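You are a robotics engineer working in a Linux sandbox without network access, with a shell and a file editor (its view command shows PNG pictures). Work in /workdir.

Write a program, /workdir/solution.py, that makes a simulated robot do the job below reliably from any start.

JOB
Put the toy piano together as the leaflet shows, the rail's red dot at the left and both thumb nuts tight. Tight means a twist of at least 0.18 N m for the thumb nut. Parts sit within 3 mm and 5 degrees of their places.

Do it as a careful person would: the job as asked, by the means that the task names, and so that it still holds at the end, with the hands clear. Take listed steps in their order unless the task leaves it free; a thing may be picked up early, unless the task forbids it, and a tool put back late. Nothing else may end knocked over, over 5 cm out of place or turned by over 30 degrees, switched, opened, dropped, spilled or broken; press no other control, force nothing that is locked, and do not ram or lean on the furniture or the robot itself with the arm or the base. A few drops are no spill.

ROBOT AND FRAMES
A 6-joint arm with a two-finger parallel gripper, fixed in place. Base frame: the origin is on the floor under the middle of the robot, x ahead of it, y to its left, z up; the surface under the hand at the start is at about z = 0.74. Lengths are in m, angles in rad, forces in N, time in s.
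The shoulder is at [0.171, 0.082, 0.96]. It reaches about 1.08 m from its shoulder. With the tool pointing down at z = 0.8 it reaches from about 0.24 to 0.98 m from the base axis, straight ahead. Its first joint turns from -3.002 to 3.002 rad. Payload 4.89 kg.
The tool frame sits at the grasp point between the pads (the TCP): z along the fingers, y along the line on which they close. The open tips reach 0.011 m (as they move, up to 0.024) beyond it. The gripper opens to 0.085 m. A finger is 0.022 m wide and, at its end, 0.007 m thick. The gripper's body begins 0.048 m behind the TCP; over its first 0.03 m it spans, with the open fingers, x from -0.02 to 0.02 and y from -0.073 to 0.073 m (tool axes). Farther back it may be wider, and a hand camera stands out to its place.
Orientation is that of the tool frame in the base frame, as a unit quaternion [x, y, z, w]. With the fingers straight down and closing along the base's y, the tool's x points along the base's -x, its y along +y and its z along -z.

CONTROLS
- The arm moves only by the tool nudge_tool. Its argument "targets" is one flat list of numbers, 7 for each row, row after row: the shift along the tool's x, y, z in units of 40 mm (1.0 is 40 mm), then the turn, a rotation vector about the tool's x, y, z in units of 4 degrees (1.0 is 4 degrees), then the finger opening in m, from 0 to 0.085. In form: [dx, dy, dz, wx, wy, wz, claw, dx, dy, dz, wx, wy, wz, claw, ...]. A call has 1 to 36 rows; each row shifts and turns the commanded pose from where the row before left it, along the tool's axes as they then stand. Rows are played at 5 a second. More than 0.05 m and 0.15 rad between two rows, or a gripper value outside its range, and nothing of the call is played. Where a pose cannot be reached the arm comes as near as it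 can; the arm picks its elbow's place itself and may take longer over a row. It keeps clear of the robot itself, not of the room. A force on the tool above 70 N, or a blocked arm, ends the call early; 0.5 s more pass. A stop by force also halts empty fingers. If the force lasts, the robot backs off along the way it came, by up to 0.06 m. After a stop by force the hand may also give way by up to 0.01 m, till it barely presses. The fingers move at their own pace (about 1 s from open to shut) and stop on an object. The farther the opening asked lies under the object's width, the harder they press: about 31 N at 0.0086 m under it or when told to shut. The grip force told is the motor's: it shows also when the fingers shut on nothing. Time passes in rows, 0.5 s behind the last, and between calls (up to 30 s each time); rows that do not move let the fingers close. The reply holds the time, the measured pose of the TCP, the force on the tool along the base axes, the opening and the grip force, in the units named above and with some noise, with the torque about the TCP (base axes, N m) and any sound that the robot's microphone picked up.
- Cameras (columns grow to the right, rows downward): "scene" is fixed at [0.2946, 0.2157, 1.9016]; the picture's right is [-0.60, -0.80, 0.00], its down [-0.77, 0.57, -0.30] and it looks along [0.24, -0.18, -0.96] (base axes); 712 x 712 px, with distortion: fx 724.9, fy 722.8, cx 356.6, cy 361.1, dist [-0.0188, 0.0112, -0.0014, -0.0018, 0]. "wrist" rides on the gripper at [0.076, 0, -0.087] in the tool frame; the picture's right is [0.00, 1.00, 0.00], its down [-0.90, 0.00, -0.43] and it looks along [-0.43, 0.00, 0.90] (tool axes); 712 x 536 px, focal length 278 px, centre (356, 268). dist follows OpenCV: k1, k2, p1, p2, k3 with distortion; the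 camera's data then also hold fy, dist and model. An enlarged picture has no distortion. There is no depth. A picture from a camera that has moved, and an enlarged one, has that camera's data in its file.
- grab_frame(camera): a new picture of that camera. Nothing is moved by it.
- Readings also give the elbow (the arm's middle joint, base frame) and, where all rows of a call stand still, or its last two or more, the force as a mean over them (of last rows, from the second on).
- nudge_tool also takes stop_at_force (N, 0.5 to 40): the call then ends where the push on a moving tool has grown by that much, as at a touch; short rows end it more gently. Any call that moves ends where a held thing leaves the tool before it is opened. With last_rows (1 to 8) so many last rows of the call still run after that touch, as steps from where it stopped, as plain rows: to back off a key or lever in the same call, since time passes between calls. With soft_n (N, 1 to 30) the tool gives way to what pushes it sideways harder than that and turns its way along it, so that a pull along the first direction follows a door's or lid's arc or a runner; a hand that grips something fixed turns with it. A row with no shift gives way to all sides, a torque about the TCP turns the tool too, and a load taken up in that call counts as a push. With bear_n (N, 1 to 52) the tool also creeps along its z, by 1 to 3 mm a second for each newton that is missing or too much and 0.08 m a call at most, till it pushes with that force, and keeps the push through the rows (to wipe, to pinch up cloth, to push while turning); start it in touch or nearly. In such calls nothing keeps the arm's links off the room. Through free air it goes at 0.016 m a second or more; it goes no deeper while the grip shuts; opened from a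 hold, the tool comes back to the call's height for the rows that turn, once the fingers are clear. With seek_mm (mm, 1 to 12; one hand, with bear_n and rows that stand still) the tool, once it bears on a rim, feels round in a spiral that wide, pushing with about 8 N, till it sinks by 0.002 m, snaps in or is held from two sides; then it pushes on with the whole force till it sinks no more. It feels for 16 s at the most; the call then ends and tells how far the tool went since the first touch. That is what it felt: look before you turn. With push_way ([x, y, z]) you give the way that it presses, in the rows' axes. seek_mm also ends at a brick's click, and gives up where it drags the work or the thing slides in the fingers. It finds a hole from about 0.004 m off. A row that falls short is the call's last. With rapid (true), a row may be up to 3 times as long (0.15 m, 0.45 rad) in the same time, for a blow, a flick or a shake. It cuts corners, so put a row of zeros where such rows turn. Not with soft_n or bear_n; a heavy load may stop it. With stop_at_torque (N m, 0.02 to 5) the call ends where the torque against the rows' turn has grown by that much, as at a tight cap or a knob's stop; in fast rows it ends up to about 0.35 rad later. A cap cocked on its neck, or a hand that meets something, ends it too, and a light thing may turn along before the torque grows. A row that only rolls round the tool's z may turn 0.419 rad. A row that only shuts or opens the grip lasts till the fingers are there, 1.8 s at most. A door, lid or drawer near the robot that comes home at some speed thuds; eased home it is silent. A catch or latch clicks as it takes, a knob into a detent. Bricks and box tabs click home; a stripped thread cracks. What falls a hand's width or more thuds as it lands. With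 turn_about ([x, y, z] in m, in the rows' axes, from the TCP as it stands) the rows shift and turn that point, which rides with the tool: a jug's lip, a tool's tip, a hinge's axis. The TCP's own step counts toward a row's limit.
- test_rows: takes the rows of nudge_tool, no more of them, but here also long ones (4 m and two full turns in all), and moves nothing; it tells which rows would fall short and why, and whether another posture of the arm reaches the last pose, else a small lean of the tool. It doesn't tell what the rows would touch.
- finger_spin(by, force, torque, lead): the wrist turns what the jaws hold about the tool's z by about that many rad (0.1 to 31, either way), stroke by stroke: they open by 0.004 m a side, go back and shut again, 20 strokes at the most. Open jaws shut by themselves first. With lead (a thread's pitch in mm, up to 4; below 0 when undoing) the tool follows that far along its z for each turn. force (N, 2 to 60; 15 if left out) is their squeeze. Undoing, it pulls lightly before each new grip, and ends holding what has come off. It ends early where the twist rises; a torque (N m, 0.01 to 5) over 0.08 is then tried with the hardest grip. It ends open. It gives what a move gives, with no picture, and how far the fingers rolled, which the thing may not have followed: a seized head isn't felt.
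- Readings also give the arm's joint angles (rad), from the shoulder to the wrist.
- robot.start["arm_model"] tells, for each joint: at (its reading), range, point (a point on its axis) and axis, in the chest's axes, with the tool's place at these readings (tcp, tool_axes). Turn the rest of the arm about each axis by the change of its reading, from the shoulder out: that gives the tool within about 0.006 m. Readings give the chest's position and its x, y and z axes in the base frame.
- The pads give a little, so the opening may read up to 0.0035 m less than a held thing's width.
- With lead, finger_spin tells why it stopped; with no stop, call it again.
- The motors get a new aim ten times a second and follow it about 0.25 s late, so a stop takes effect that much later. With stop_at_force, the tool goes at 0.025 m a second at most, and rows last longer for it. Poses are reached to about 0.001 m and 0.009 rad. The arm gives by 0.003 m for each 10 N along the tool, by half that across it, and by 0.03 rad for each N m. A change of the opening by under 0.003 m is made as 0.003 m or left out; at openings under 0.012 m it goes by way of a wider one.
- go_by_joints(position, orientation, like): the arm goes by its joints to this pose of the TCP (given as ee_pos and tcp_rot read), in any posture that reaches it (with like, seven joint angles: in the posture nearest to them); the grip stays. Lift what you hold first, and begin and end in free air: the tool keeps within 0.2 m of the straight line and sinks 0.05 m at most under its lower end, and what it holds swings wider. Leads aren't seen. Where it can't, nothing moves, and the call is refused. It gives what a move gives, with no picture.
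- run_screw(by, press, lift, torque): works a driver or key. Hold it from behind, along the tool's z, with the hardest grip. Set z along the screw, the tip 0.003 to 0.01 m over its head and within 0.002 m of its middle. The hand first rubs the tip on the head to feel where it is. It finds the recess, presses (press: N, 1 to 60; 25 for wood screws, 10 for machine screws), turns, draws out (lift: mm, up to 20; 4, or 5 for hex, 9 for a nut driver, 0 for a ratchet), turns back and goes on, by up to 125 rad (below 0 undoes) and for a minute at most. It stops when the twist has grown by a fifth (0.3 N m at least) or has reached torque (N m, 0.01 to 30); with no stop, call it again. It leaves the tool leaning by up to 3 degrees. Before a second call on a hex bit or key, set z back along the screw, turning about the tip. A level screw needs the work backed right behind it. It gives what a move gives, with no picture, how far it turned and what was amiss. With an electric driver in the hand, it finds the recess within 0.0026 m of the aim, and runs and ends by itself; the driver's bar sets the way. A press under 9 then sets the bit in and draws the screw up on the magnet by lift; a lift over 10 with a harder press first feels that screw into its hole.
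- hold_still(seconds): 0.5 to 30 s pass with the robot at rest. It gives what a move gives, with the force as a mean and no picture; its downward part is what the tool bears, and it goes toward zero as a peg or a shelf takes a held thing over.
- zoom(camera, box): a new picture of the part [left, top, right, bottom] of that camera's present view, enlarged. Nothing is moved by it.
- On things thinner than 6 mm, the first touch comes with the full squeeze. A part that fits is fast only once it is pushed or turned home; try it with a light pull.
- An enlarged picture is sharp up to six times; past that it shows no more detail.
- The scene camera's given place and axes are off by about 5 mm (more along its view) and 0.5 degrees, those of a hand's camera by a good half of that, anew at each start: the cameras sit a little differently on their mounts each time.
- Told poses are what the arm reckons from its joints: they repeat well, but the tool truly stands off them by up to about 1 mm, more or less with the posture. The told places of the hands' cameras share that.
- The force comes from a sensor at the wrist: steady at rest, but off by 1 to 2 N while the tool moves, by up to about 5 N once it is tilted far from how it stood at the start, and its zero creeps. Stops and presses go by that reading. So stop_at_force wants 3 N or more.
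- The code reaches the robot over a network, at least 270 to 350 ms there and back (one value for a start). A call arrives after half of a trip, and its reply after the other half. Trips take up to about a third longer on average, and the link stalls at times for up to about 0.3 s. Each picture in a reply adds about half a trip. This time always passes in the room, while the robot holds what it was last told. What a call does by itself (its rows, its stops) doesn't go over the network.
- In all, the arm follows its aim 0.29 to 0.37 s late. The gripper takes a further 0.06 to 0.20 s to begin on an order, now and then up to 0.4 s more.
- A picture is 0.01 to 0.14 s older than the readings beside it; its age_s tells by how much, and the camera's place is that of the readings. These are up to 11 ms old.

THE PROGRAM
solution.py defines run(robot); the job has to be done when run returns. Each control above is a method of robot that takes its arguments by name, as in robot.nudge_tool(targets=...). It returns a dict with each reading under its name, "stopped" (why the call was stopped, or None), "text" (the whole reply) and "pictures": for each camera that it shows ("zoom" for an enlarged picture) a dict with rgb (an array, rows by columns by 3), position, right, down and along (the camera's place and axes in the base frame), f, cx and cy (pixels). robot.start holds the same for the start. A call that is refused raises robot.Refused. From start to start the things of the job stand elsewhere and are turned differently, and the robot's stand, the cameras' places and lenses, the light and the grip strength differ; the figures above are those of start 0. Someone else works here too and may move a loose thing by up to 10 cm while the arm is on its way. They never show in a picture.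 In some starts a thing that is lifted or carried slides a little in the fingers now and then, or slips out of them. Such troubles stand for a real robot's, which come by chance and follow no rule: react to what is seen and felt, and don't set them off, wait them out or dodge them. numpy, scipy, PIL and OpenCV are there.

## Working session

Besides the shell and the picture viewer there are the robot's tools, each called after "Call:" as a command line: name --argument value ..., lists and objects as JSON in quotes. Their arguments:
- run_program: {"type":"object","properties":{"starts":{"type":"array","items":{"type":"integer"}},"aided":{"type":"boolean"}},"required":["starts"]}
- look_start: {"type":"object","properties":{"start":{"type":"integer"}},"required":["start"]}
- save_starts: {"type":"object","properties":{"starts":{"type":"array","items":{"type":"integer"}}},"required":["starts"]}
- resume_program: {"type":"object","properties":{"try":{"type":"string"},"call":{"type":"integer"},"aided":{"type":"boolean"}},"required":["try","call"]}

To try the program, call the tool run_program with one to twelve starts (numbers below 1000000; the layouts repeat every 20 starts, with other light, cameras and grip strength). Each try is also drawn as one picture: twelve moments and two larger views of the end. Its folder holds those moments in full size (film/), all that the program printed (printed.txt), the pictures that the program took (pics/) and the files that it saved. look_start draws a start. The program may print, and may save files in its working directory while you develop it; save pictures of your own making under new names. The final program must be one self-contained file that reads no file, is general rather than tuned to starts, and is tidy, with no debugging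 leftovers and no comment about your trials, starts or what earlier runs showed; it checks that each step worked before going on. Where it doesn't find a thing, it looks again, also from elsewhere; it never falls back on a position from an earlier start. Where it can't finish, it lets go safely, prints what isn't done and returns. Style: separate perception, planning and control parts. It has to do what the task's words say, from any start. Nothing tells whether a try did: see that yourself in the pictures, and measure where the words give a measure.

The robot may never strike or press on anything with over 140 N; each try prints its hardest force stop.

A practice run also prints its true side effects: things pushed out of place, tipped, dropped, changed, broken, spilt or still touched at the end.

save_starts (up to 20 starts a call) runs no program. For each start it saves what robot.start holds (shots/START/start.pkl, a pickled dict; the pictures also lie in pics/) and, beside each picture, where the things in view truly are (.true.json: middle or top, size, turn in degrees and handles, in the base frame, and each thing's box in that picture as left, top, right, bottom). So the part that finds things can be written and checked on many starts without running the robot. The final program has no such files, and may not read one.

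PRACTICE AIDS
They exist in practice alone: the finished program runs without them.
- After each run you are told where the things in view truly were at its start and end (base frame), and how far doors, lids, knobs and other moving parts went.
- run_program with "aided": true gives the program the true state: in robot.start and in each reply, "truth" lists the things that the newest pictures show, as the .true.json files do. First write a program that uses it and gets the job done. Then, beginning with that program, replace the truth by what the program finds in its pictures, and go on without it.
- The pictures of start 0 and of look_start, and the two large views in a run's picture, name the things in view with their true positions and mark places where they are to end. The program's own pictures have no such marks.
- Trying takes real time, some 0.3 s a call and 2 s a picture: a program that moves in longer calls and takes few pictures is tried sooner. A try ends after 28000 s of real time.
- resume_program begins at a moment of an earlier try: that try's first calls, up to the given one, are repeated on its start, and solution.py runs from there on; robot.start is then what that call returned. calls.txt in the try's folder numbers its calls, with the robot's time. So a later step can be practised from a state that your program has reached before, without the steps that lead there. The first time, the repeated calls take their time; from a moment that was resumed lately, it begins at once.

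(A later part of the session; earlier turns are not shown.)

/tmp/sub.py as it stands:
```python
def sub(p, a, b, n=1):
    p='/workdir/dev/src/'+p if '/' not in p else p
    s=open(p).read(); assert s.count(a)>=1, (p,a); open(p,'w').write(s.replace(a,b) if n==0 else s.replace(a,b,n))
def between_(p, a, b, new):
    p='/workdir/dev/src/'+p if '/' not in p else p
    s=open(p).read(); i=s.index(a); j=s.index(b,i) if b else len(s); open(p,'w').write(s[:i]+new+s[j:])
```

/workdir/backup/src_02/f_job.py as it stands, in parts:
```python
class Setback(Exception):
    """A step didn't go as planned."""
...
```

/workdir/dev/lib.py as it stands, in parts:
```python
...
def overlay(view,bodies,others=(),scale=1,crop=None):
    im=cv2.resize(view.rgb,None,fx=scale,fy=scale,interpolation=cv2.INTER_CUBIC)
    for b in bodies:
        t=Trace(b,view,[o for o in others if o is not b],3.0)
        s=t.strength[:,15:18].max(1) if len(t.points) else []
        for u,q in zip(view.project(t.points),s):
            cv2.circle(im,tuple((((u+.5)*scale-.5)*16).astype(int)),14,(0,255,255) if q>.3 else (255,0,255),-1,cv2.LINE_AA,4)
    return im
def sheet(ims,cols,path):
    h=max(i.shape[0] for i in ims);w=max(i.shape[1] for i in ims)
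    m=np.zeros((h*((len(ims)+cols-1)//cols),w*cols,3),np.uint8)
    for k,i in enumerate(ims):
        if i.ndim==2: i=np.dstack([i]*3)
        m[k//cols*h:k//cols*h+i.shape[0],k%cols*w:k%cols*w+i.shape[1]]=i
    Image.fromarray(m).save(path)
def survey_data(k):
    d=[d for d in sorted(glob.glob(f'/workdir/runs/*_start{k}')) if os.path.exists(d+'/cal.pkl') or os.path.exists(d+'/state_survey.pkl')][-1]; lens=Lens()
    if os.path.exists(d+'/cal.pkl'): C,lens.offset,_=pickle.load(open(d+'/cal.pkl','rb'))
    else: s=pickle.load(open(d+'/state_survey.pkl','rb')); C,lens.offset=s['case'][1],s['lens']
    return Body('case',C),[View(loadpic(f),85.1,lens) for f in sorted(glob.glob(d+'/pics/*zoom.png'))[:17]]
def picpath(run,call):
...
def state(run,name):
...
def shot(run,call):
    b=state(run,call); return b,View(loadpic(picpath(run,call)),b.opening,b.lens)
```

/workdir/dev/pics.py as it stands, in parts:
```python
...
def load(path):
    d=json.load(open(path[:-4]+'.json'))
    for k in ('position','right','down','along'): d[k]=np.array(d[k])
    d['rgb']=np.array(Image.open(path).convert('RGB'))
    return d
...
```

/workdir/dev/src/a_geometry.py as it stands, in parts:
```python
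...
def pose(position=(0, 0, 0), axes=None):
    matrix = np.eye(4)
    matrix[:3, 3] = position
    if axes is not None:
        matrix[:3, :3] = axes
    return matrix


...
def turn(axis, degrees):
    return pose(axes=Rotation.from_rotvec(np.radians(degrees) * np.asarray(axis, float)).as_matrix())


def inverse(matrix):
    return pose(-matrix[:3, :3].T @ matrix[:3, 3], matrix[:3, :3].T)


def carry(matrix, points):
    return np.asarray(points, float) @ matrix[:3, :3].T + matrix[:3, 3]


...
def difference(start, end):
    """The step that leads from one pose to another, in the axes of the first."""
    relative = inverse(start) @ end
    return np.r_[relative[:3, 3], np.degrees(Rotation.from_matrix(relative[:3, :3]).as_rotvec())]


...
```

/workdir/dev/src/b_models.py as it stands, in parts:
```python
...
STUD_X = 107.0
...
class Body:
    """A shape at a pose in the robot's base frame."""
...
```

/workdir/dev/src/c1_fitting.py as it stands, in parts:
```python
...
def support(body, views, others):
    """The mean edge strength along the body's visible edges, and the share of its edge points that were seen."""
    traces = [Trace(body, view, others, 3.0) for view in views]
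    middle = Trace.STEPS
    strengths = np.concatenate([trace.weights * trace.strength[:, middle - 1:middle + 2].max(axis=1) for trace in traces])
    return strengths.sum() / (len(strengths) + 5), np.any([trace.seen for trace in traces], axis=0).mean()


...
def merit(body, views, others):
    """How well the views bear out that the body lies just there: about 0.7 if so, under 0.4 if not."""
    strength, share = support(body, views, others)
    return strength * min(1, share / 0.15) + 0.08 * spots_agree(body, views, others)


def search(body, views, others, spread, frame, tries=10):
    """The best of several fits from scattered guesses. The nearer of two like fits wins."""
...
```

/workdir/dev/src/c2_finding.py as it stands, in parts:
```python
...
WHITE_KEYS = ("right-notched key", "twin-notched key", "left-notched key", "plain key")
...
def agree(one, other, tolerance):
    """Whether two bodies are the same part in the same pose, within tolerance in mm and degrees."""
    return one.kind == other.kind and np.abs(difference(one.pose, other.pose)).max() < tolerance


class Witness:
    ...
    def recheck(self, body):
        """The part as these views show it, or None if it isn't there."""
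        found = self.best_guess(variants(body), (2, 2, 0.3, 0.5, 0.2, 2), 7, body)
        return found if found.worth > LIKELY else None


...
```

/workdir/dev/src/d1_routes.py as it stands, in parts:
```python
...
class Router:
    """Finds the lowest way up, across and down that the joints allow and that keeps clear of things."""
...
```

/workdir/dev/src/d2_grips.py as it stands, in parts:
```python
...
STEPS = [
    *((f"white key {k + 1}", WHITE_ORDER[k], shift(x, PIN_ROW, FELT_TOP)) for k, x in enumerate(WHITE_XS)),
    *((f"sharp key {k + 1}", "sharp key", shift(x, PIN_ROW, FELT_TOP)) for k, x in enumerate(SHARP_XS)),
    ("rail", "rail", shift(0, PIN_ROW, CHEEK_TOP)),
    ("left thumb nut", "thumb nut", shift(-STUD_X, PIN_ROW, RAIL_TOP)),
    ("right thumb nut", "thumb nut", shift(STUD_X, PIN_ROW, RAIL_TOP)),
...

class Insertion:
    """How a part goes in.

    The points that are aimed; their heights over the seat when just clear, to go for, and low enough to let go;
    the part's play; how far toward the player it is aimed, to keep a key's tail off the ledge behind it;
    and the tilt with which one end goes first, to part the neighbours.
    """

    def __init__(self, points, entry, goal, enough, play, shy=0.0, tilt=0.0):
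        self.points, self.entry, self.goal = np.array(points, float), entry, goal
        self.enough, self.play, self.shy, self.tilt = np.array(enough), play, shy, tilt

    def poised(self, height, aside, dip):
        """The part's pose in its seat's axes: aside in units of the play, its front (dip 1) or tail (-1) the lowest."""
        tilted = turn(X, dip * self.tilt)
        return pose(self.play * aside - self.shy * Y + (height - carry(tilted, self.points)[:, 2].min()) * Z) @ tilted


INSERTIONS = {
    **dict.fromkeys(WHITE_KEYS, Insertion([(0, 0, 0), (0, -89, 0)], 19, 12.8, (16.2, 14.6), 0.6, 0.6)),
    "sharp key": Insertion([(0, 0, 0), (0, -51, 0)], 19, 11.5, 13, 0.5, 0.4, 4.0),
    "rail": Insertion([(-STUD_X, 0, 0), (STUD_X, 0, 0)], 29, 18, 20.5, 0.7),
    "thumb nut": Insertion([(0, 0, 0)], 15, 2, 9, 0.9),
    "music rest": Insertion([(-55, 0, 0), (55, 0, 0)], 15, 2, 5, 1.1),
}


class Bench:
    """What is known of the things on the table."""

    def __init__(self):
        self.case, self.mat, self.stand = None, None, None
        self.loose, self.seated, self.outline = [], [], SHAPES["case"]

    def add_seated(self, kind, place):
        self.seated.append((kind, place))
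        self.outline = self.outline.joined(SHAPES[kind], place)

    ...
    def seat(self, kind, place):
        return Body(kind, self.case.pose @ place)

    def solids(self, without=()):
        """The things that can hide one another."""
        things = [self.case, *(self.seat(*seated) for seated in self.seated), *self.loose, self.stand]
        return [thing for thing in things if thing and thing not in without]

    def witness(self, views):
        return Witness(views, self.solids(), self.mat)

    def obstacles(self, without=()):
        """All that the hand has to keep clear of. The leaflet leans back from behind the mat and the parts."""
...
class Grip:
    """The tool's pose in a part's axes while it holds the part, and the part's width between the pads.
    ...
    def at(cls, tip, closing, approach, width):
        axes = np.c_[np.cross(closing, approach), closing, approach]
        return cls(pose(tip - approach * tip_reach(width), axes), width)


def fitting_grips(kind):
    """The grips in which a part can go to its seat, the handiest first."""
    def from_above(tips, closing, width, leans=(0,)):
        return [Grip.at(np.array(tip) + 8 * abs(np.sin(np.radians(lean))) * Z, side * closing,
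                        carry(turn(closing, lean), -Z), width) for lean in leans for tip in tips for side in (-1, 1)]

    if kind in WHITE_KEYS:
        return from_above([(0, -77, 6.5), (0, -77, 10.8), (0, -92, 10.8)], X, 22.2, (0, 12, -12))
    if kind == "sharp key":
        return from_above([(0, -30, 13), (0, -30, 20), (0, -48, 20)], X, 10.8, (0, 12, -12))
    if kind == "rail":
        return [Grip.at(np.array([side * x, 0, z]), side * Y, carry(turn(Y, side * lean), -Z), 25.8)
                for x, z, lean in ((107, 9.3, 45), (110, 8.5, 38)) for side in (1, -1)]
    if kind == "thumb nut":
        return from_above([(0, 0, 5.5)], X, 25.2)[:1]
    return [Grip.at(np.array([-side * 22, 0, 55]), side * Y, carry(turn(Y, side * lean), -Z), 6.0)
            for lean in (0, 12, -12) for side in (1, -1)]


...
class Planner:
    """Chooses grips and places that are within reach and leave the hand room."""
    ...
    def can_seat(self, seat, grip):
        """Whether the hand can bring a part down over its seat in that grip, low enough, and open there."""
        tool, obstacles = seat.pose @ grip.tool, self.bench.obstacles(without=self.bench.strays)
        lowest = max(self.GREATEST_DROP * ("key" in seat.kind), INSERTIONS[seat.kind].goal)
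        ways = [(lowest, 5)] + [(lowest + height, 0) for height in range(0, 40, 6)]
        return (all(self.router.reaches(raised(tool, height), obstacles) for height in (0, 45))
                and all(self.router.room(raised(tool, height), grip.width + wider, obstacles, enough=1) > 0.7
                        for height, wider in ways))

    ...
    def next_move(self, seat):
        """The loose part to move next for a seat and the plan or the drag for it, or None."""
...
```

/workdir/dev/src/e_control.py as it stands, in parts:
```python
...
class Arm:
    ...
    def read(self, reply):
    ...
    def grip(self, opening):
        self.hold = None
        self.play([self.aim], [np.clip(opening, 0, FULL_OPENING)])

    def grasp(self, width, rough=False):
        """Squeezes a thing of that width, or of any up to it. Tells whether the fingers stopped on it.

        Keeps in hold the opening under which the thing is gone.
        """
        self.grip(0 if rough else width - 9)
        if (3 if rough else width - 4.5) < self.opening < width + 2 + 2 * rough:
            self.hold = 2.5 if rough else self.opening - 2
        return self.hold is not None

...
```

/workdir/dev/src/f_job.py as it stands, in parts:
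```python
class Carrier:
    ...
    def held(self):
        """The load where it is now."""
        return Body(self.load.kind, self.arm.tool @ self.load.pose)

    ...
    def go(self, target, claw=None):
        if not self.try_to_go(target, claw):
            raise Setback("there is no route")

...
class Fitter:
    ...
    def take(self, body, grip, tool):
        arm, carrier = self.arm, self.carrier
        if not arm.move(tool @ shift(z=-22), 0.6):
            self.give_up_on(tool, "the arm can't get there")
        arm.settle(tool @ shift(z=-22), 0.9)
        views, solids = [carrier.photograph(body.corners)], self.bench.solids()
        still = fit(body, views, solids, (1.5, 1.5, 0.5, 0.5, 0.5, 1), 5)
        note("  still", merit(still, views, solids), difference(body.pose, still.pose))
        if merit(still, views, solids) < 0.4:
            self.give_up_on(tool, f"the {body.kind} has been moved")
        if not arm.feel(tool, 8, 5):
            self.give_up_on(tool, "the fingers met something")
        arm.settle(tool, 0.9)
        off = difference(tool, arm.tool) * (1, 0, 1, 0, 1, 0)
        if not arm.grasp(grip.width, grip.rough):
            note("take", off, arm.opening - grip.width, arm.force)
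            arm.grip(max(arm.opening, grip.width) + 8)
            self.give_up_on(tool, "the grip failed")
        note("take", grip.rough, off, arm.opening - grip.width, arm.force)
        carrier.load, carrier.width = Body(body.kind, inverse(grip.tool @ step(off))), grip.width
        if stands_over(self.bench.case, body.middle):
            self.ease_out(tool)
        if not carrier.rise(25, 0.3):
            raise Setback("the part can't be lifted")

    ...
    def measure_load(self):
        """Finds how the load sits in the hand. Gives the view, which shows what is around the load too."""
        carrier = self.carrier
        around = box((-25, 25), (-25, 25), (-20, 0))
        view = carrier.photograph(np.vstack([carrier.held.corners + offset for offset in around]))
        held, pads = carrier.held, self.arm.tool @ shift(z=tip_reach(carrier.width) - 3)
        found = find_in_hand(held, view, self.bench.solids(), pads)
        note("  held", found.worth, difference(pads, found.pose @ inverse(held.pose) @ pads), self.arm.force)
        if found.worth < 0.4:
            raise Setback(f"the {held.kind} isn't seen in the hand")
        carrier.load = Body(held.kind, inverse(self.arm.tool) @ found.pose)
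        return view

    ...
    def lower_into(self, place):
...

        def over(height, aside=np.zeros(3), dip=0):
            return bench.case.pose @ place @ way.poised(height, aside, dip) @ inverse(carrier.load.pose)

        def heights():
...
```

```bash
cd /workdir/runs; d=$(ls -d 0* | tail -1); cat $d/notes.txt | cut -c1-170; cat > /tmp/last.py <<'E'
exec(open('/workdir/dev/lib.py').read())
d=sys.argv[1]; fs=sorted(glob.glob(d+'/pics/*zoom.png'),key=lambda f:int(os.path.basename(f).split('_')[0]))[-int(sys.argv[2]):]
ims=[]
for f in fs:
    im=np.array(Image.open(f).convert('RGB')); im=cv2.resize(im,None,fx=560/max(im.shape[:2]),fy=560/max(im.shape[:2]),interpolation=cv2.INTER_AREA); cv2.putText(im,os.path.basename(f)[:3],(5,20),0,0.7,(255,255,0),2); ims.append(im)
sheet(ims,3,'/tmp/s.png')
E
python3 /tmp/last.py $d 6
```

```text
447   held 0.85 [0.2 0.2 -0.7 -0.6 -0.0 0.2] [0.7 -0.5 -0.7]
447   case 0.69 0.20 [-0.37 -0.39 0.01 -0.00 0.00 -0.03]
454 start [0.5 -0.1 29.0 0.5 0.7 29.2] [0.30 -0.50 -0.40] [0.10 0.08 -0.02]
455   held 0.86 [-0.04 -0.02 -0.03 -0.01 -0.01 -0.03] [0.30 -0.50 -0.40]
456    STOP stopped in row 11: the force on the tool changed by as much as was asked; the commanded pose now lies on the row's line, as far along as the tool got
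456 low [-0.4 0.3 20.0 -0.4 0.9 19.6] [0.2 -0.8 0.4] [0.13 0.11 -0.10]
457   held 0.86 [-0.02 -0.01 -0.06 -0.00 -0.18 0.01] [0.2 -0.8 0.4]
457 verify [-0.5 0.3 19.7 -0.5 0.8 20.0] [-0.5 0.6 19.8 15.5 -0.1 0.1]
461   check 0.85 [-0.1 0.5 0.7 0.4 0.0 0.3]
```

View /tmp/s.png

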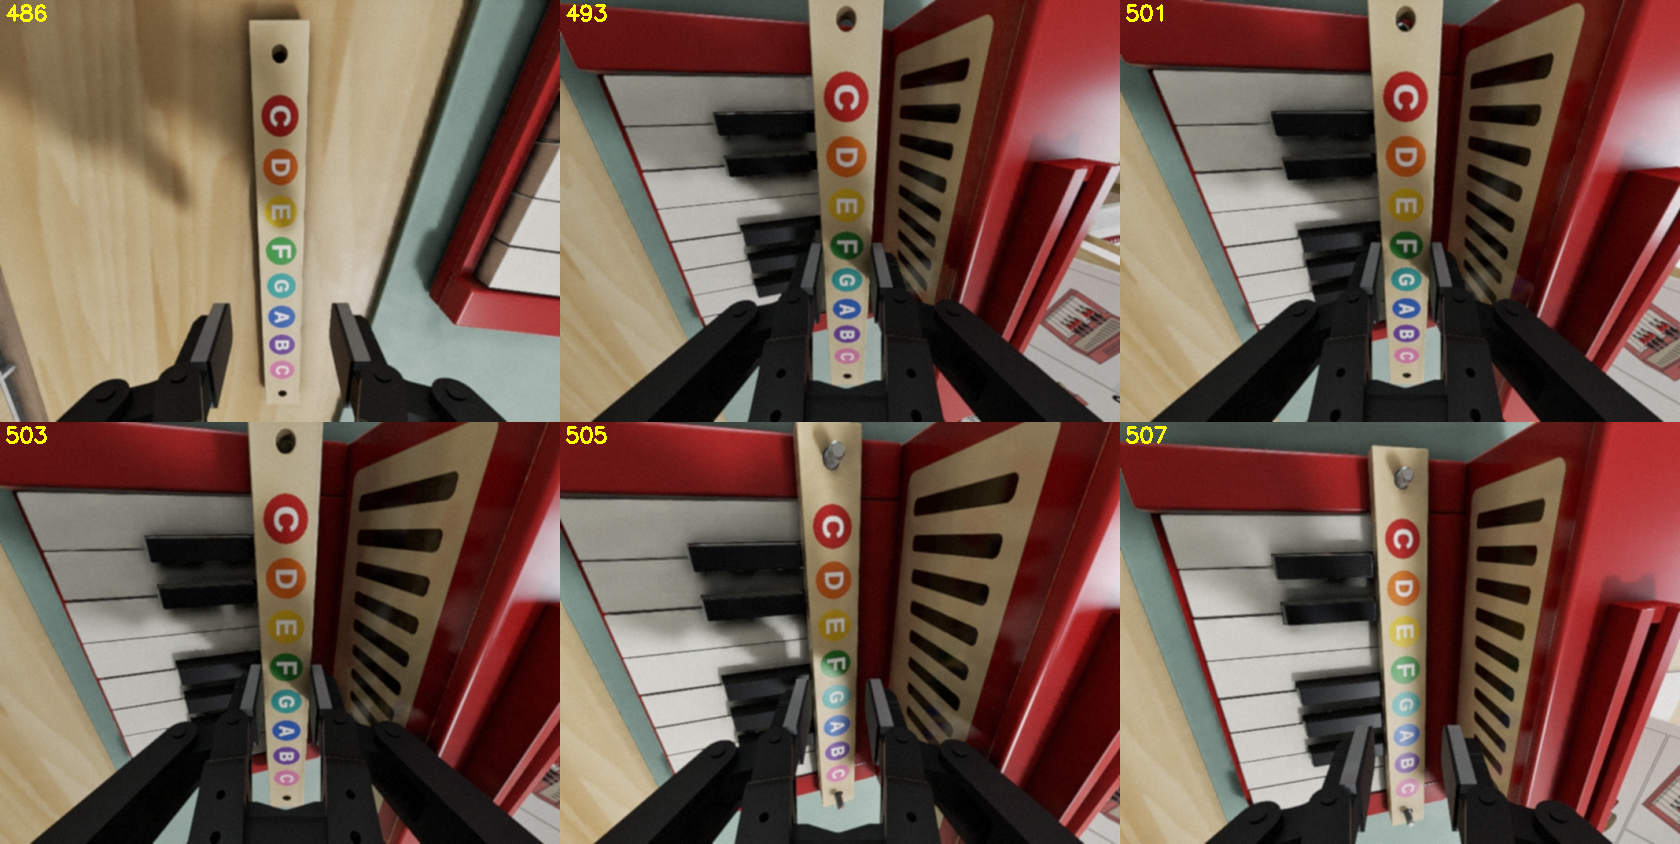

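```bash
cd /workdir/dev; python3 - <<'E'
exec(open('/tmp/sub.py').read())
between_('d2_grips.py','class Insertion:','class Bench:','''class Insertion:
    """How a part goes in.

    The points that are aimed; their heights over the seat when just clear, to go for, and low enough to let go;
    the part's play; how far toward the player it is aimed, to keep a key's tail off the ledge behind it;
    the tilt with which one end goes first, to part the neighbours;
    and the lean toward the player that keeps the hand off the piano's back. The part rights itself when let go.
    """

    def __init__(self, points, entry, goal, enough, play, shy=0.0, tilt=0.0, lean=0.0):
        self.points, self.entry, self.goal = np.array(points, float), entry, goal
        self.enough, self.play, self.shy, self.tilt, self.lean = np.array(enough), play, shy, tilt, lean

    def poised(self, height, aside=np.zeros(3), dip=0):
        """The part's pose in its seat's axes: aside in units of the play, its front (dip 1) or tail (-1) the lowest."""
        tilted = turn(X, self.lean + dip * self.tilt)
        return pose(self.play * aside - self.shy * Y + (height - carry(tilted, self.points)[:, 2].min()) * Z) @ tilted


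INSERTIONS = {
    **dict.fromkeys(WHITE_KEYS, Insertion([(0, 0, 0), (0, -89, 0)], 19, 12.8, (16.2, 14.6), 0.6, shy=0.6)),
    "sharp key": Insertion([(0, 0, 0), (0, -51, 0)], 19, 11.5, 13, 0.5, shy=0.4, tilt=4.0),
    "rail": Insertion([(-STUD_X, 0, 0), (STUD_X, 0, 0)], 29, 19, 22, 0.6, shy=-0.3, lean=15.5),
    "thumb nut": Insertion([(0, 0, 0)], 15, 2, 9, 0.9),
    "music rest": Insertion([(-55, 0, 0), (55, 0, 0)], 15, 2, 5, 1.1),
}


''')
sub('d2_grips.py','''        return [Grip.at(np.array([side * x, 0, z]), side * Y, carry(turn(Y, side * lean), -Z), 25.8)
                for x, z, lean in ((107, 9.3, 45), (110, 8.5, 38)) for side in (1, -1)]
''','''        return from_above([(0, 0, 6.0)], Y, 25.8, (0, 12, -12))
''')
sub('d2_grips.py','''        tool, obstacles = seat.pose @ grip.tool, self.bench.obstacles(without=self.bench.strays)
        lowest = max(self.GREATEST_DROP * ("key" in seat.kind), INSERTIONS[seat.kind].goal)
''','''        way, obstacles = INSERTIONS[seat.kind], self.bench.obstacles(without=self.bench.strays)
        tool = seat.pose @ turn(X, way.lean) @ grip.tool
        lowest = max(self.GREATEST_DROP * ("key" in seat.kind), way.goal)
''')
sub('f_job.py','''        def over(height, aside=np.zeros(3), dip=0):
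            return bench.case.pose @ place @ way.poised(height, aside, dip) @ inverse(carrier.load.pose)
''','''        def over(*poise):
            return bench.case.pose @ place @ way.poised(*poise) @ inverse(carrier.load.pose)
''')
sub('e_control.py','''        self.grip(0 if rough else width - 9)
''','''        self.grip(0)
''')
E
cat > /tmp/r3.py <<'E'
exec(open('/workdir/dev/lib.py').read())
def note(*a): pass
seen={}
for d in sorted(glob.glob('/workdir/runs/0[23]*'),reverse=True):
    k=int(d.split('start')[1])%20
    if k in seen or not os.path.exists(d+'/state_survey.pkl'): continue
    try: b=state(os.path.basename(d),'survey')
    except Exception as e: continue
    if not any(x.kind=='rail' for x in b.loose): continue
    seen[k]=d
    for _,kind,place in STEPS[:13]: b.add_seated(kind,place)
    b.loose=[x for x in b.loose if 'key' not in x.kind]
    b.kin.__dict__.setdefault('x',0)
    pl=Planner(Router(b.kin),b); seat=b.seat('rail',STEPS[13][2])
    t=time.time(); m=pl.next_move(seat)
    print(k,os.path.basename(d),len(pl.final_grips),m and ('drag' if isinstance(m[1],Drag) else 'table' if m[1].spot else 'straight'),round(time.time()-t,1))
E
python3 /tmp/r3.py
```

```text
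8 032_start428 6 straight 0.2
5 032_start425 6 straight 0.1
19 032_start419 6 straight 0.1
18 032_start418 6 straight 0.1
17 032_start417 6 straight 0.1
16 032_start416 6 straight 0.1
15 032_start415 6 straight 0.1
14 032_start414 6 straight 0.1
13 032_start413 6 straight 0.1
12 032_start412 6 straight 0.1
11 032_start411 6 straight 0.1
10 032_start410 6 straight 0.1
9 028_start409 6 straight 0.1
7 028_start407 6 straight 0.2
6 028_start406 6 straight 0.2
4 028_start404 6 straight 0.1
3 028_start403 6 straight 0.1
2 028_start402 6 straight 0.2
1 028_start401 6 straight 0.2
0 028_start400 6 straight 0.2
```

```bash
cd /workdir/runs; for r in 412 413 416 428; do echo "--- $r"; grep -n -B2 -A5 -E "has been moved|isn't seen in the hand" 032_start$r/notes.txt | cut -d: -f2- | sed -E 's/^[0-9]+-//' | grep -v STOP | cut -c1-150; done
```

```text
--- 412
148 seen right-notched key 0.95 [0.7 -0.7 0.3 0.2 0.0 -0.8] None 18.00
150   still 0.19 [-0.9 0.3 0.0 -0.0 -0.0 -0.5]
151 SETBACK the right-notched key has been moved
158 piano 0.67 [0.07 0.06 0.03 -0.00 0.00 0.06]
168 found 1 of 1 right 0.95 [-201.0 -42.0 9.0] [-0.0 -0.0 1.0]
170 seen right-notched key 0.97 [0.06 -0.08 0.20 0.08 -0.01 0.04] None 8.00
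172   still 0.92 [0.20 -0.02 0.15 0.09 -0.00 -0.02]
174 take False [-0.47 -0.00 -0.14 -0.00 -0.08 -0.00] 0.20 [0.0 -0.1 1.0]
--- 413
88 seen right-notched key 0.96 [0.25 -0.27 -0.50 -0.19 -0.00 -0.36] None 18.00
91   still 0.10 [-2.6 -0.0 0.0 0.0 -0.0 0.4]
92 SETBACK the right-notched key has been moved
99 piano 0.69 [-0.22 -0.06 0.11 -0.00 0.00 0.04]
109 found 1 of 1 right 0.93 [190.0 19.0 9.0] [0.0 -0.0 1.0]
111 seen right-notched key 0.96 [0.04 0.11 0.31 0.16 0.01 -0.04] None 18.00
115   still 0.88 [-0.17 -0.20 0.07 0.18 0.01 -0.00]
117 take False [0.40 -0.00 -0.01 0.00 0.27 -0.00] 0.20 [0.20 -0.10 0.10]
--
479 seen thumb nut 0.82 [-0.40 0.22 -0.00 0.02 -0.01 -0.48] None 18.00
481   still 0.29 [-0.05 0.03 0.00 0.00 0.00 -0.02]
482 SETBACK the thumb nut has been moved
489 piano 0.72 [0.45 -0.09 0.03 -0.00 -0.00 0.07]
499 found 1 of 1 thumb 0.83 [-247.0 89.0 8.0] [-0.0 -0.0 1.0]
501 seen thumb nut 0.79 [-0.37 0.08 -0.00 -0.00 -0.01 0.26] None 18.00
503   still 0.28 [-0.20 0.11 0.01 0.00 -0.00 0.00]
504 SETBACK the thumb nut has been moved
511 piano 0.73 [-0.17 -0.07 0.07 -0.00 -0.00 -0.01]
521 found 1 of 1 thumb 0.83 [-247.0 89.0 7.0] [-0.0 -0.0 1.0]
523 seen thumb nut 0.80 [0.7 -0.2 -0.0 0.0 0.0 -0.3] None 18.00
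525   still 0.79 [0.21 0.29 0.02 0.02 0.01 -0.08]
527 take False [0.1 -0.0 0.5 -0.0 0.0 -0.0] 0.10 [1.0 -1.0 2.1]
--
592 seen thumb nut 0.81 [-0.20 -0.08 -0.00 -0.00 -0.00 0.21] None 18.00
594   still 0.25 [-0.23 -0.26 -0.02 -0.00 -0.00 0.01]
595 SETBACK the thumb nut has been moved
602 piano 0.71 [-0.26 0.02 -0.02 -0.00 -0.00 0.08]
612 found 1 of 1 thumb 0.85 [-247.0 90.0 7.0] [0.0 0.0 1.0]
614 seen thumb nut 0.84 [-0.6 -0.5 -0.0 0.0 -0.0 0.5] [0.0 0.0 1.0] 18.00
616   still 0.81 [-0.08 0.04 0.01 -0.00 0.02 0.07]
618 take False [-0.13 -0.00 -0.23 0.00 0.06 0.00] 0.40 [-0.7 0.0 2.4]
--- 416
89 seen left-notched key 0.96 [-0.04 -0.43 -0.46 -0.17 -0.04 -0.01] None 18.00
91   still 0.14 [1.6 0.1 0.0 -0.0 0.0 0.1]
92 SETBACK the left-notched key has been moved
99 piano 0.76 [-0.26 -0.00 0.01 -0.00 0.00 0.00]
109 found 1 of 1 left- 0.99 [196.0 -70.0 8.0] [-0.0 0.0 1.0]
111 seen left-notched key 0.98 [0.10 0.37 0.23 0.10 -0.02 -0.05] None 18.00
113   still 0.92 [0.14 0.09 0.27 0.23 -0.02 -0.04]
115 take False [-0.42 -0.00 0.21 -0.00 -0.04 -0.00] 0.20 [0.0 -0.2 0.7]
--- 428
92 take False [0.28 -0.00 0.36 0.00 -0.09 0.00] 0.50 [1.0 1.6 0.7]
95   held 0.39 [1.1 0.1 -0.5 -0.7 1.1 0.5] [-0.8 -0.3 -0.5]
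95 SETBACK the right-notched key isn't seen in the hand
 the force on the tool changed by as much as was asked; the commanded pose now lies on the row's line, as far along as the tool got
100   down True [0.1 -1.0 -0.1 -0.1 0.1 0.1] [-0.6 -0.7 0.3]
103   lies right-notched key 0.70 [-0.08 0.05 0.45 0.27 -0.03 -0.07]
113 found 1 of 1 right 0.67 [2.0 -202.0 51.0] [-0.0 1.0 0.0]
119 piano 0.68 [0.22 -0.17 -0.01 -0.00 -0.00 0.09]
```

```bash
cd /workdir/dev; cat > /tmp/v1.py <<'E'
exec(open('/workdir/dev/lib.py').read())
def note(*a): pass
ims=[]
for r,c0,c in (('032_start413',479,481),('032_start413',523,525),('032_start413',592,594),('032_start412',148,150),('032_start416',89,91),('032_start428',95,95)):
    b0,v0=shot(r,c0); b,v=shot(r,c)
    if b.load: body=Body(b.load.kind,v.tool@b.load.pose)
    else:
        part=[x for x in b0.loose if not any(agree(x,y,0.1) for y in b.loose)][0]
        b0.loose.remove(part); body=b0.witness([v0]).recheck(part)
    print(r,c,support(body,[v],b.solids()))
    im=overlay(v,[body],b.solids()); im=cv2.resize(im,None,fx=600/max(im.shape[:2]),fy=600/max(im.shape[:2]),interpolation=cv2.INTER_AREA)
    cv2.putText(im,r[-3:]+' '+str(c),(5,20),0,0.7,(255,255,0),2); ims.append(im)
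sheet(ims,3,'/tmp/s.png')
E
python3 /tmp/v1.py
```

```text
032_start413 481 (np.float64(0.7109395408177817), np.float64(0.06164383561643835))
032_start413 525 (np.float64(0.635648971259599), np.float64(0.3356164383561644))
032_start413 594 (np.float64(0.4949531136516554), np.float64(0.0547945205479452))
032_start412 150 (np.float64(0.12521670424878936), np.float64(0.4919614147909968))
032_start416 91 (np.float64(0.10104989993973985), np.float64(0.4919614147909968))
032_start428 95 (np.float64(0.317169902176594), np.float64(0.09003215434083602))
```

View /tmp/s.png

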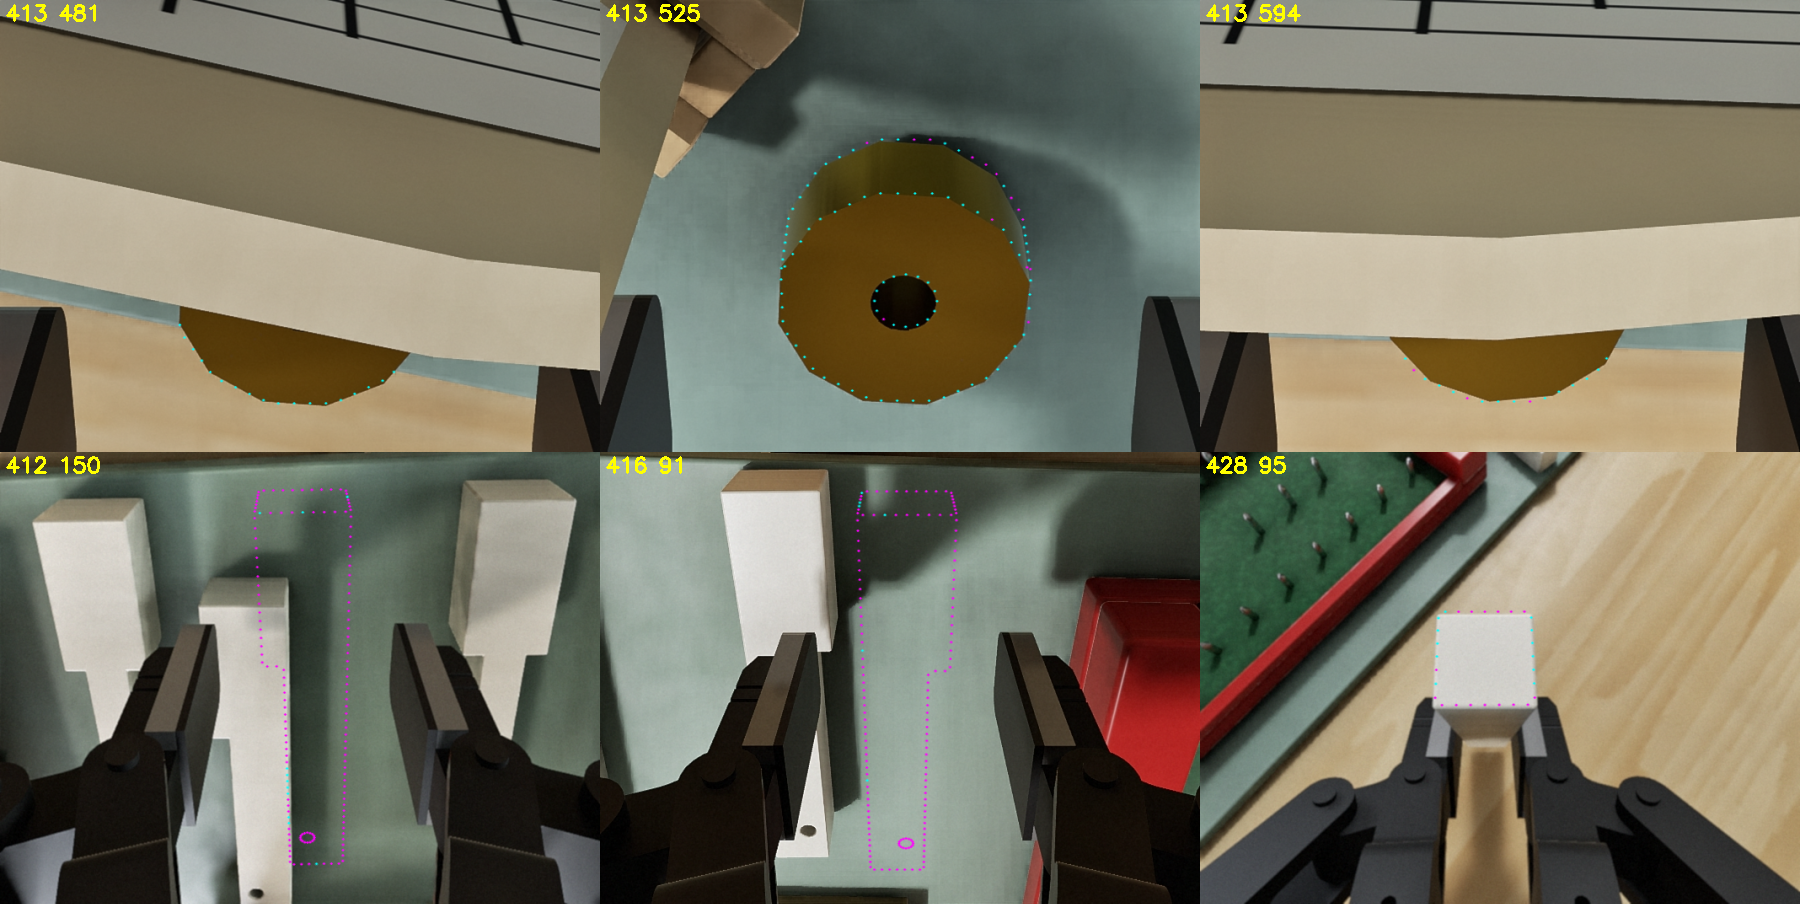

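```bash
cd /workdir/dev; python3 - <<'E'
exec(open('/tmp/sub.py').read())
sub('f_job.py','''        note("  still", merit(still, views, solids), difference(body.pose, still.pose))
        if merit(still, views, solids) < 0.4:
''','''        strength, share = support(still, views, solids)
        note("  still", strength, share, difference(body.pose, still.pose))
        if strength < 0.4 and share > 0.04:
''')
sub('f_job.py','''        if found.worth < 0.4:
            raise Setback(f"the {held.kind} isn't seen in the hand")
''','''        if max(found.worth, support(found, [view], self.bench.solids())[0]) < 0.4:
            raise Setback(f"the {held.kind} isn't seen in the hand")
''')
E
cd ../runs; grep -B14 -A22 "no thumb nut" 032_start419/notes.txt | grep -v -E "STOP|strokes" | cut -c1-190; grep -B3 -A5 "rest isn't" 032_start412/notes.txt | cut -c1-150; grep -h "twist" 032_*/notes.txt | awk '{print $2,$(NF-4),$(NF-3),$(NF-2),$(NF-1),$NF}'
```

```text
400   twist [0.0 0.0 19.0 13.0 15.0 13.0 12.0 11.0 16.0 20.0 28.0]
403   check 0.80 [-0.01 -0.00 -0.41 0.05 -0.04 -0.36]
403 == right thumb nut
403 SETBACK there is no thumb nut that can be taken
410 piano 0.71 [-0.1 0.5 -0.2 0.0 -0.0 0.1]
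434 found 1 of 1 thumb 0.76 [-442.0 117.0 3.0] [0.4 -0.6 0.7]
444 found 1 of 1 thumb 0.70 [-442.0 116.0 3.0] [0.4 -0.6 0.7]
446 seen thumb nut 0.63 [0.47 0.20 -0.14 -0.09 0.13 -0.15] [0.0 1.0 0.0] 18.00
448   still 0.63 [0.13 0.02 -0.18 0.01 0.04 0.02]
450 take False [0.23 -0.00 0.44 -0.00 0.01 0.00] 0.00 [0.1 -1.4 0.1]
453   held 0.67 [0.5 0.2 0.3 0.7 -0.8 0.1] [0.4 0.6 0.9]
455   down True [0.3 2.3 -0.3 0.0 0.1 -0.2] [0.4 0.6 1.6]
458   lies thumb nut 0.64 [2.4 -0.0 -0.2 0.0 -0.1 -0.0]
460 seen thumb nut 0.66 [0.1 -0.0 -0.0 -0.1 -0.6 -0.0] [-0.0 -0.0 1.0] 18.00
462   still 0.66 [0.19 -0.01 -0.08 -0.04 0.03 -0.01]
464 take False [0.30 -0.00 -0.21 -0.00 0.07 -0.00] 0.40 [0.5 0.7 1.4]
467   held 0.67 [0.1 0.2 0.0 0.7 -0.8 0.1] [0.2 -1.9 -0.7]
469   down False [0.44 0.25 -0.26 -0.21 -0.10 0.06] [-0.1 -1.3 3.0]
472   lies thumb nut 0.79 [0.1 1.7 -0.2 0.0 0.0 -0.3]
474 seen thumb nut 0.83 [0.3 -0.7 0.0 0.0 0.0 -0.8] None 18.00
476   still 0.78 [-0.12 0.07 0.06 0.04 0.01 -0.13]
478 take False [-0.35 -0.00 0.15 0.00 0.08 0.00] 0.00 [0.2 -0.7 0.8]
481   held 0.78 [-0.13 0.02 -0.04 0.01 -0.01 0.00] [0.20 -0.10 0.30]
481   case 0.60 0.06 [0.0 -0.6 -0.0 -0.0 0.0 0.0]
690   check 0.79 [0.0 -0.0 -0.7 0.0 -0.0 -0.2]
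690 == music rest
692 seen None None 18.00
692 SETBACK the music rest isn't where it was
699 piano 0.67 [-0.4 -0.6 -0.2 -0.0 0.0 -0.2]
709 found 1 of 1 music 0.74 [-240.0 47.0 38.0] [-0.0 -0.0 1.0]
711 seen music rest 0.66 [0.2 0.8 0.1 0.1 0.1 -0.1] None 18.00
713   still 0.78 [-0.21 0.02 0.18 0.06 0.16 -0.02]
715 take False [0.01 -0.00 0.11 -0.00 0.00 0.00] 0.10 [0.5 -0.4 0.7]
twist twist [0.0 0.0 27.0 29.0]
twist twist [0.0 0.0 19.0 24.0]
twist [0.0 0.0 25.0 21.9 31.1]
twist 2.0 7.0 13.0 19.0 25.0]
twist 3.0 10.1 17.0 22.0 29.0]
twist 0.0 9.0 16.0 21.0 26.0]
twist 19.0 18.0 18.1 23.2 27.0]
twist 0.0 7.0 12.0 18.0 24.0]
twist 9.0 2.0 11.1 17.1 24.0]
twist 0.0 9.0 5.0 21.0 24.0]
twist 17.0 21.0 17.0 22.0 27.0]
twist 0.0 10.0 13.0 20.0 26.1]
twist twist [0.0 0.0 28.0 26.1]
twist 15.0 16.0 22.0 23.0 23.0]
twist 7.0 17.0 16.0 23.0 26.0]
twist 9.0 -1.0 10.0 19.0 24.0]
twist 19.0 18.0 23.0 21.0 31.0]
twist 1.0 11.0 15.0 24.0 28.0]
twist 12.0 11.0 16.0 20.0 28.0]
twist 11.0 6.0 4.0 19.0 26.0]
twist 10.0 16.0 18.0 21.1 24.9]
twist 19.9 22.0 18.9 21.0 24.9]
```

```bash
cd /workdir/runs; cat > /tmp/g3.py <<'E'
import glob,re,sys,numpy as np
np.set_printoptions(precision=1,suppress=True,linewidth=220)
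def blocks(d):
    T=open(d+'/texts.txt').read()
    b=re.split(r'(?m)^(\d+) time:',T); return {int(b[k]):b[k+1] for k in range(1,len(b),2)}
for d in sorted(glob.glob('032_*')):
    B=blocks(d); N=open(d+'/notes.txt').read().split('\n')
    g=lambda c,k: np.array(eval(re.search(r'(?m)^'+k+r': (.*)',B[c]).group(1)))
    for i,l in enumerate(N):
        if ' twist' in l:
            c=int(l.split()[0]); r=np.array(l[l.index('[')+1:-1].split(),float)[2:]
            free=[g(k,'torque')[2]*100 for k in range(c-60,c+3) if k in B and g(k,'grip_width')>0.029 and abs(g(k,'ee_pos')[2]-g(c,'ee_pos')[2])<0.05 and np.linalg.norm((g(k,'ee_pos')-g(c,'ee_pos'))[:2])<0.004]
            print(d[-3:],c,'zero %.1f sd %.1f n %d'%(np.mean(free),np.std(free),len(free)),'net',r[-7:]-np.mean(free), 'n',len(r))
E
python3 /tmp/g3.py; cat ../dev/summ.py | head -40
```

```text
410 366 zero 1.1 sd 0.5 n 24 net [25.9 27.9] n 2
410 422 zero 1.4 sd 0.8 n 27 net [17.6 22.6] n 2
411 507 zero 1.4 sd 0.7 n 28 net [23.6 20.5 29.7] n 3
411 579 zero 1.2 sd 0.7 n 26 net [14.8 10.7  0.8  5.8 11.8 17.8 23.8] n 21
412 610 zero 1.2 sd 1.5 n 31 net [ 3.8  0.8  1.8  8.9 15.8 20.8 27.8] n 11
412 687 zero 1.4 sd 1.1 n 33 net [ 7.6 14.6 19.6 24.6] n 4
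413 587 zero 2.0 sd 1.2 n 32 net [13.  17.  17.  16.  16.1 21.2 25. ] n 12
413 678 zero 4.0 sd 0.7 n 27 net [ 3.  8. 14. 20.] n 4
414 436 zero -0.7 sd 0.8 n 31 net [14.7  6.8  9.7  2.7 11.8 17.8 24.7] n 8
414 512 zero -0.2 sd 0.9 n 33 net [ 9.2  5.2 21.2 24.2] n 4
415 428 zero 2.6 sd 0.9 n 27 net [ 9.4 10.4 14.4 18.4 14.4 19.4 24.4] n 8
415 498 zero 2.9 sd 1.0 n 26 net [ 7.1 10.1 17.1 23.2] n 4
416 439 zero 0.7 sd 0.8 n 26 net [27.3 25.4] n 2
416 510 zero 1.1 sd 0.5 n 32 net [ 9.9 11.9 13.9 14.9 20.9 21.9 21.9] n 13
417 357 zero -1.4 sd 1.0 n 25 net [ 5.4  8.4 18.4 17.4 24.4 27.4] n 6
417 420 zero -1.1 sd 0.9 n 28 net [11.1 10.1  0.1 11.1 20.1 25.1] n 6
418 448 zero 1.4 sd 0.9 n 27 net [14.6 18.6 17.6 16.6 21.6 19.6 29.6] n 22
418 526 zero 1.6 sd 0.7 n 27 net [-0.6  9.4 13.4 22.4 26.4] n 5
419 400 zero 1.8 sd 0.6 n 26 net [13.2 11.2 10.2  9.2 14.2 18.2 26.2] n 9
419 528 zero 0.8 sd 0.7 n 29 net [14.2 10.2  5.2  3.2 18.2 25.2] n 6
425 554 zero 1.0 sd 1.2 n 30 net [ 4.1  5.   9.  15.  17.  20.1 23.9] n 21
425 630 zero 1.8 sd 1.0 n 30 net [13.2 15.1 18.1 20.2 17.1 19.2 23.1] n 21
import sys,glob,re,os
for d in sorted(glob.glob(f'/workdir/runs/{sys.argv[1]}*')):
    if not os.path.exists(d+'/notes.txt'): continue
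    L=open(d+'/notes.txt').read().split('\n'); print('##',os.path.basename(d),open(d+'/printed.txt').read().strip().split('\n')[-1][:90])
    step='';tries={};out=[]
    for l in L:
        m=re.match(r'(\d+) == (.*)',l)
        if m: step=m.group(2).replace('white key ','W').replace('sharp key ','S').replace(' thumb nut','').replace('music ',''); tries[step]=0
        if '  low' in l: tries[step]+=1
        if 'SETBACK' in l or 'SOUND' in l or 'again' in l and 'case again' not in l or 'STOP' in l and 'as much as was asked' not in l and 'torque' not in l and 'left the tool' not in l: out.append(f'   {step}: '+re.sub(' +',' ',l)[:120])
    print('  tries',' '.join(f'{k}:{v}' for k,v in tries.items() if v!=1))
    print('\n'.join(out[:int(sys.argv[2]) if len(sys.argv)>2 else 12]))
```

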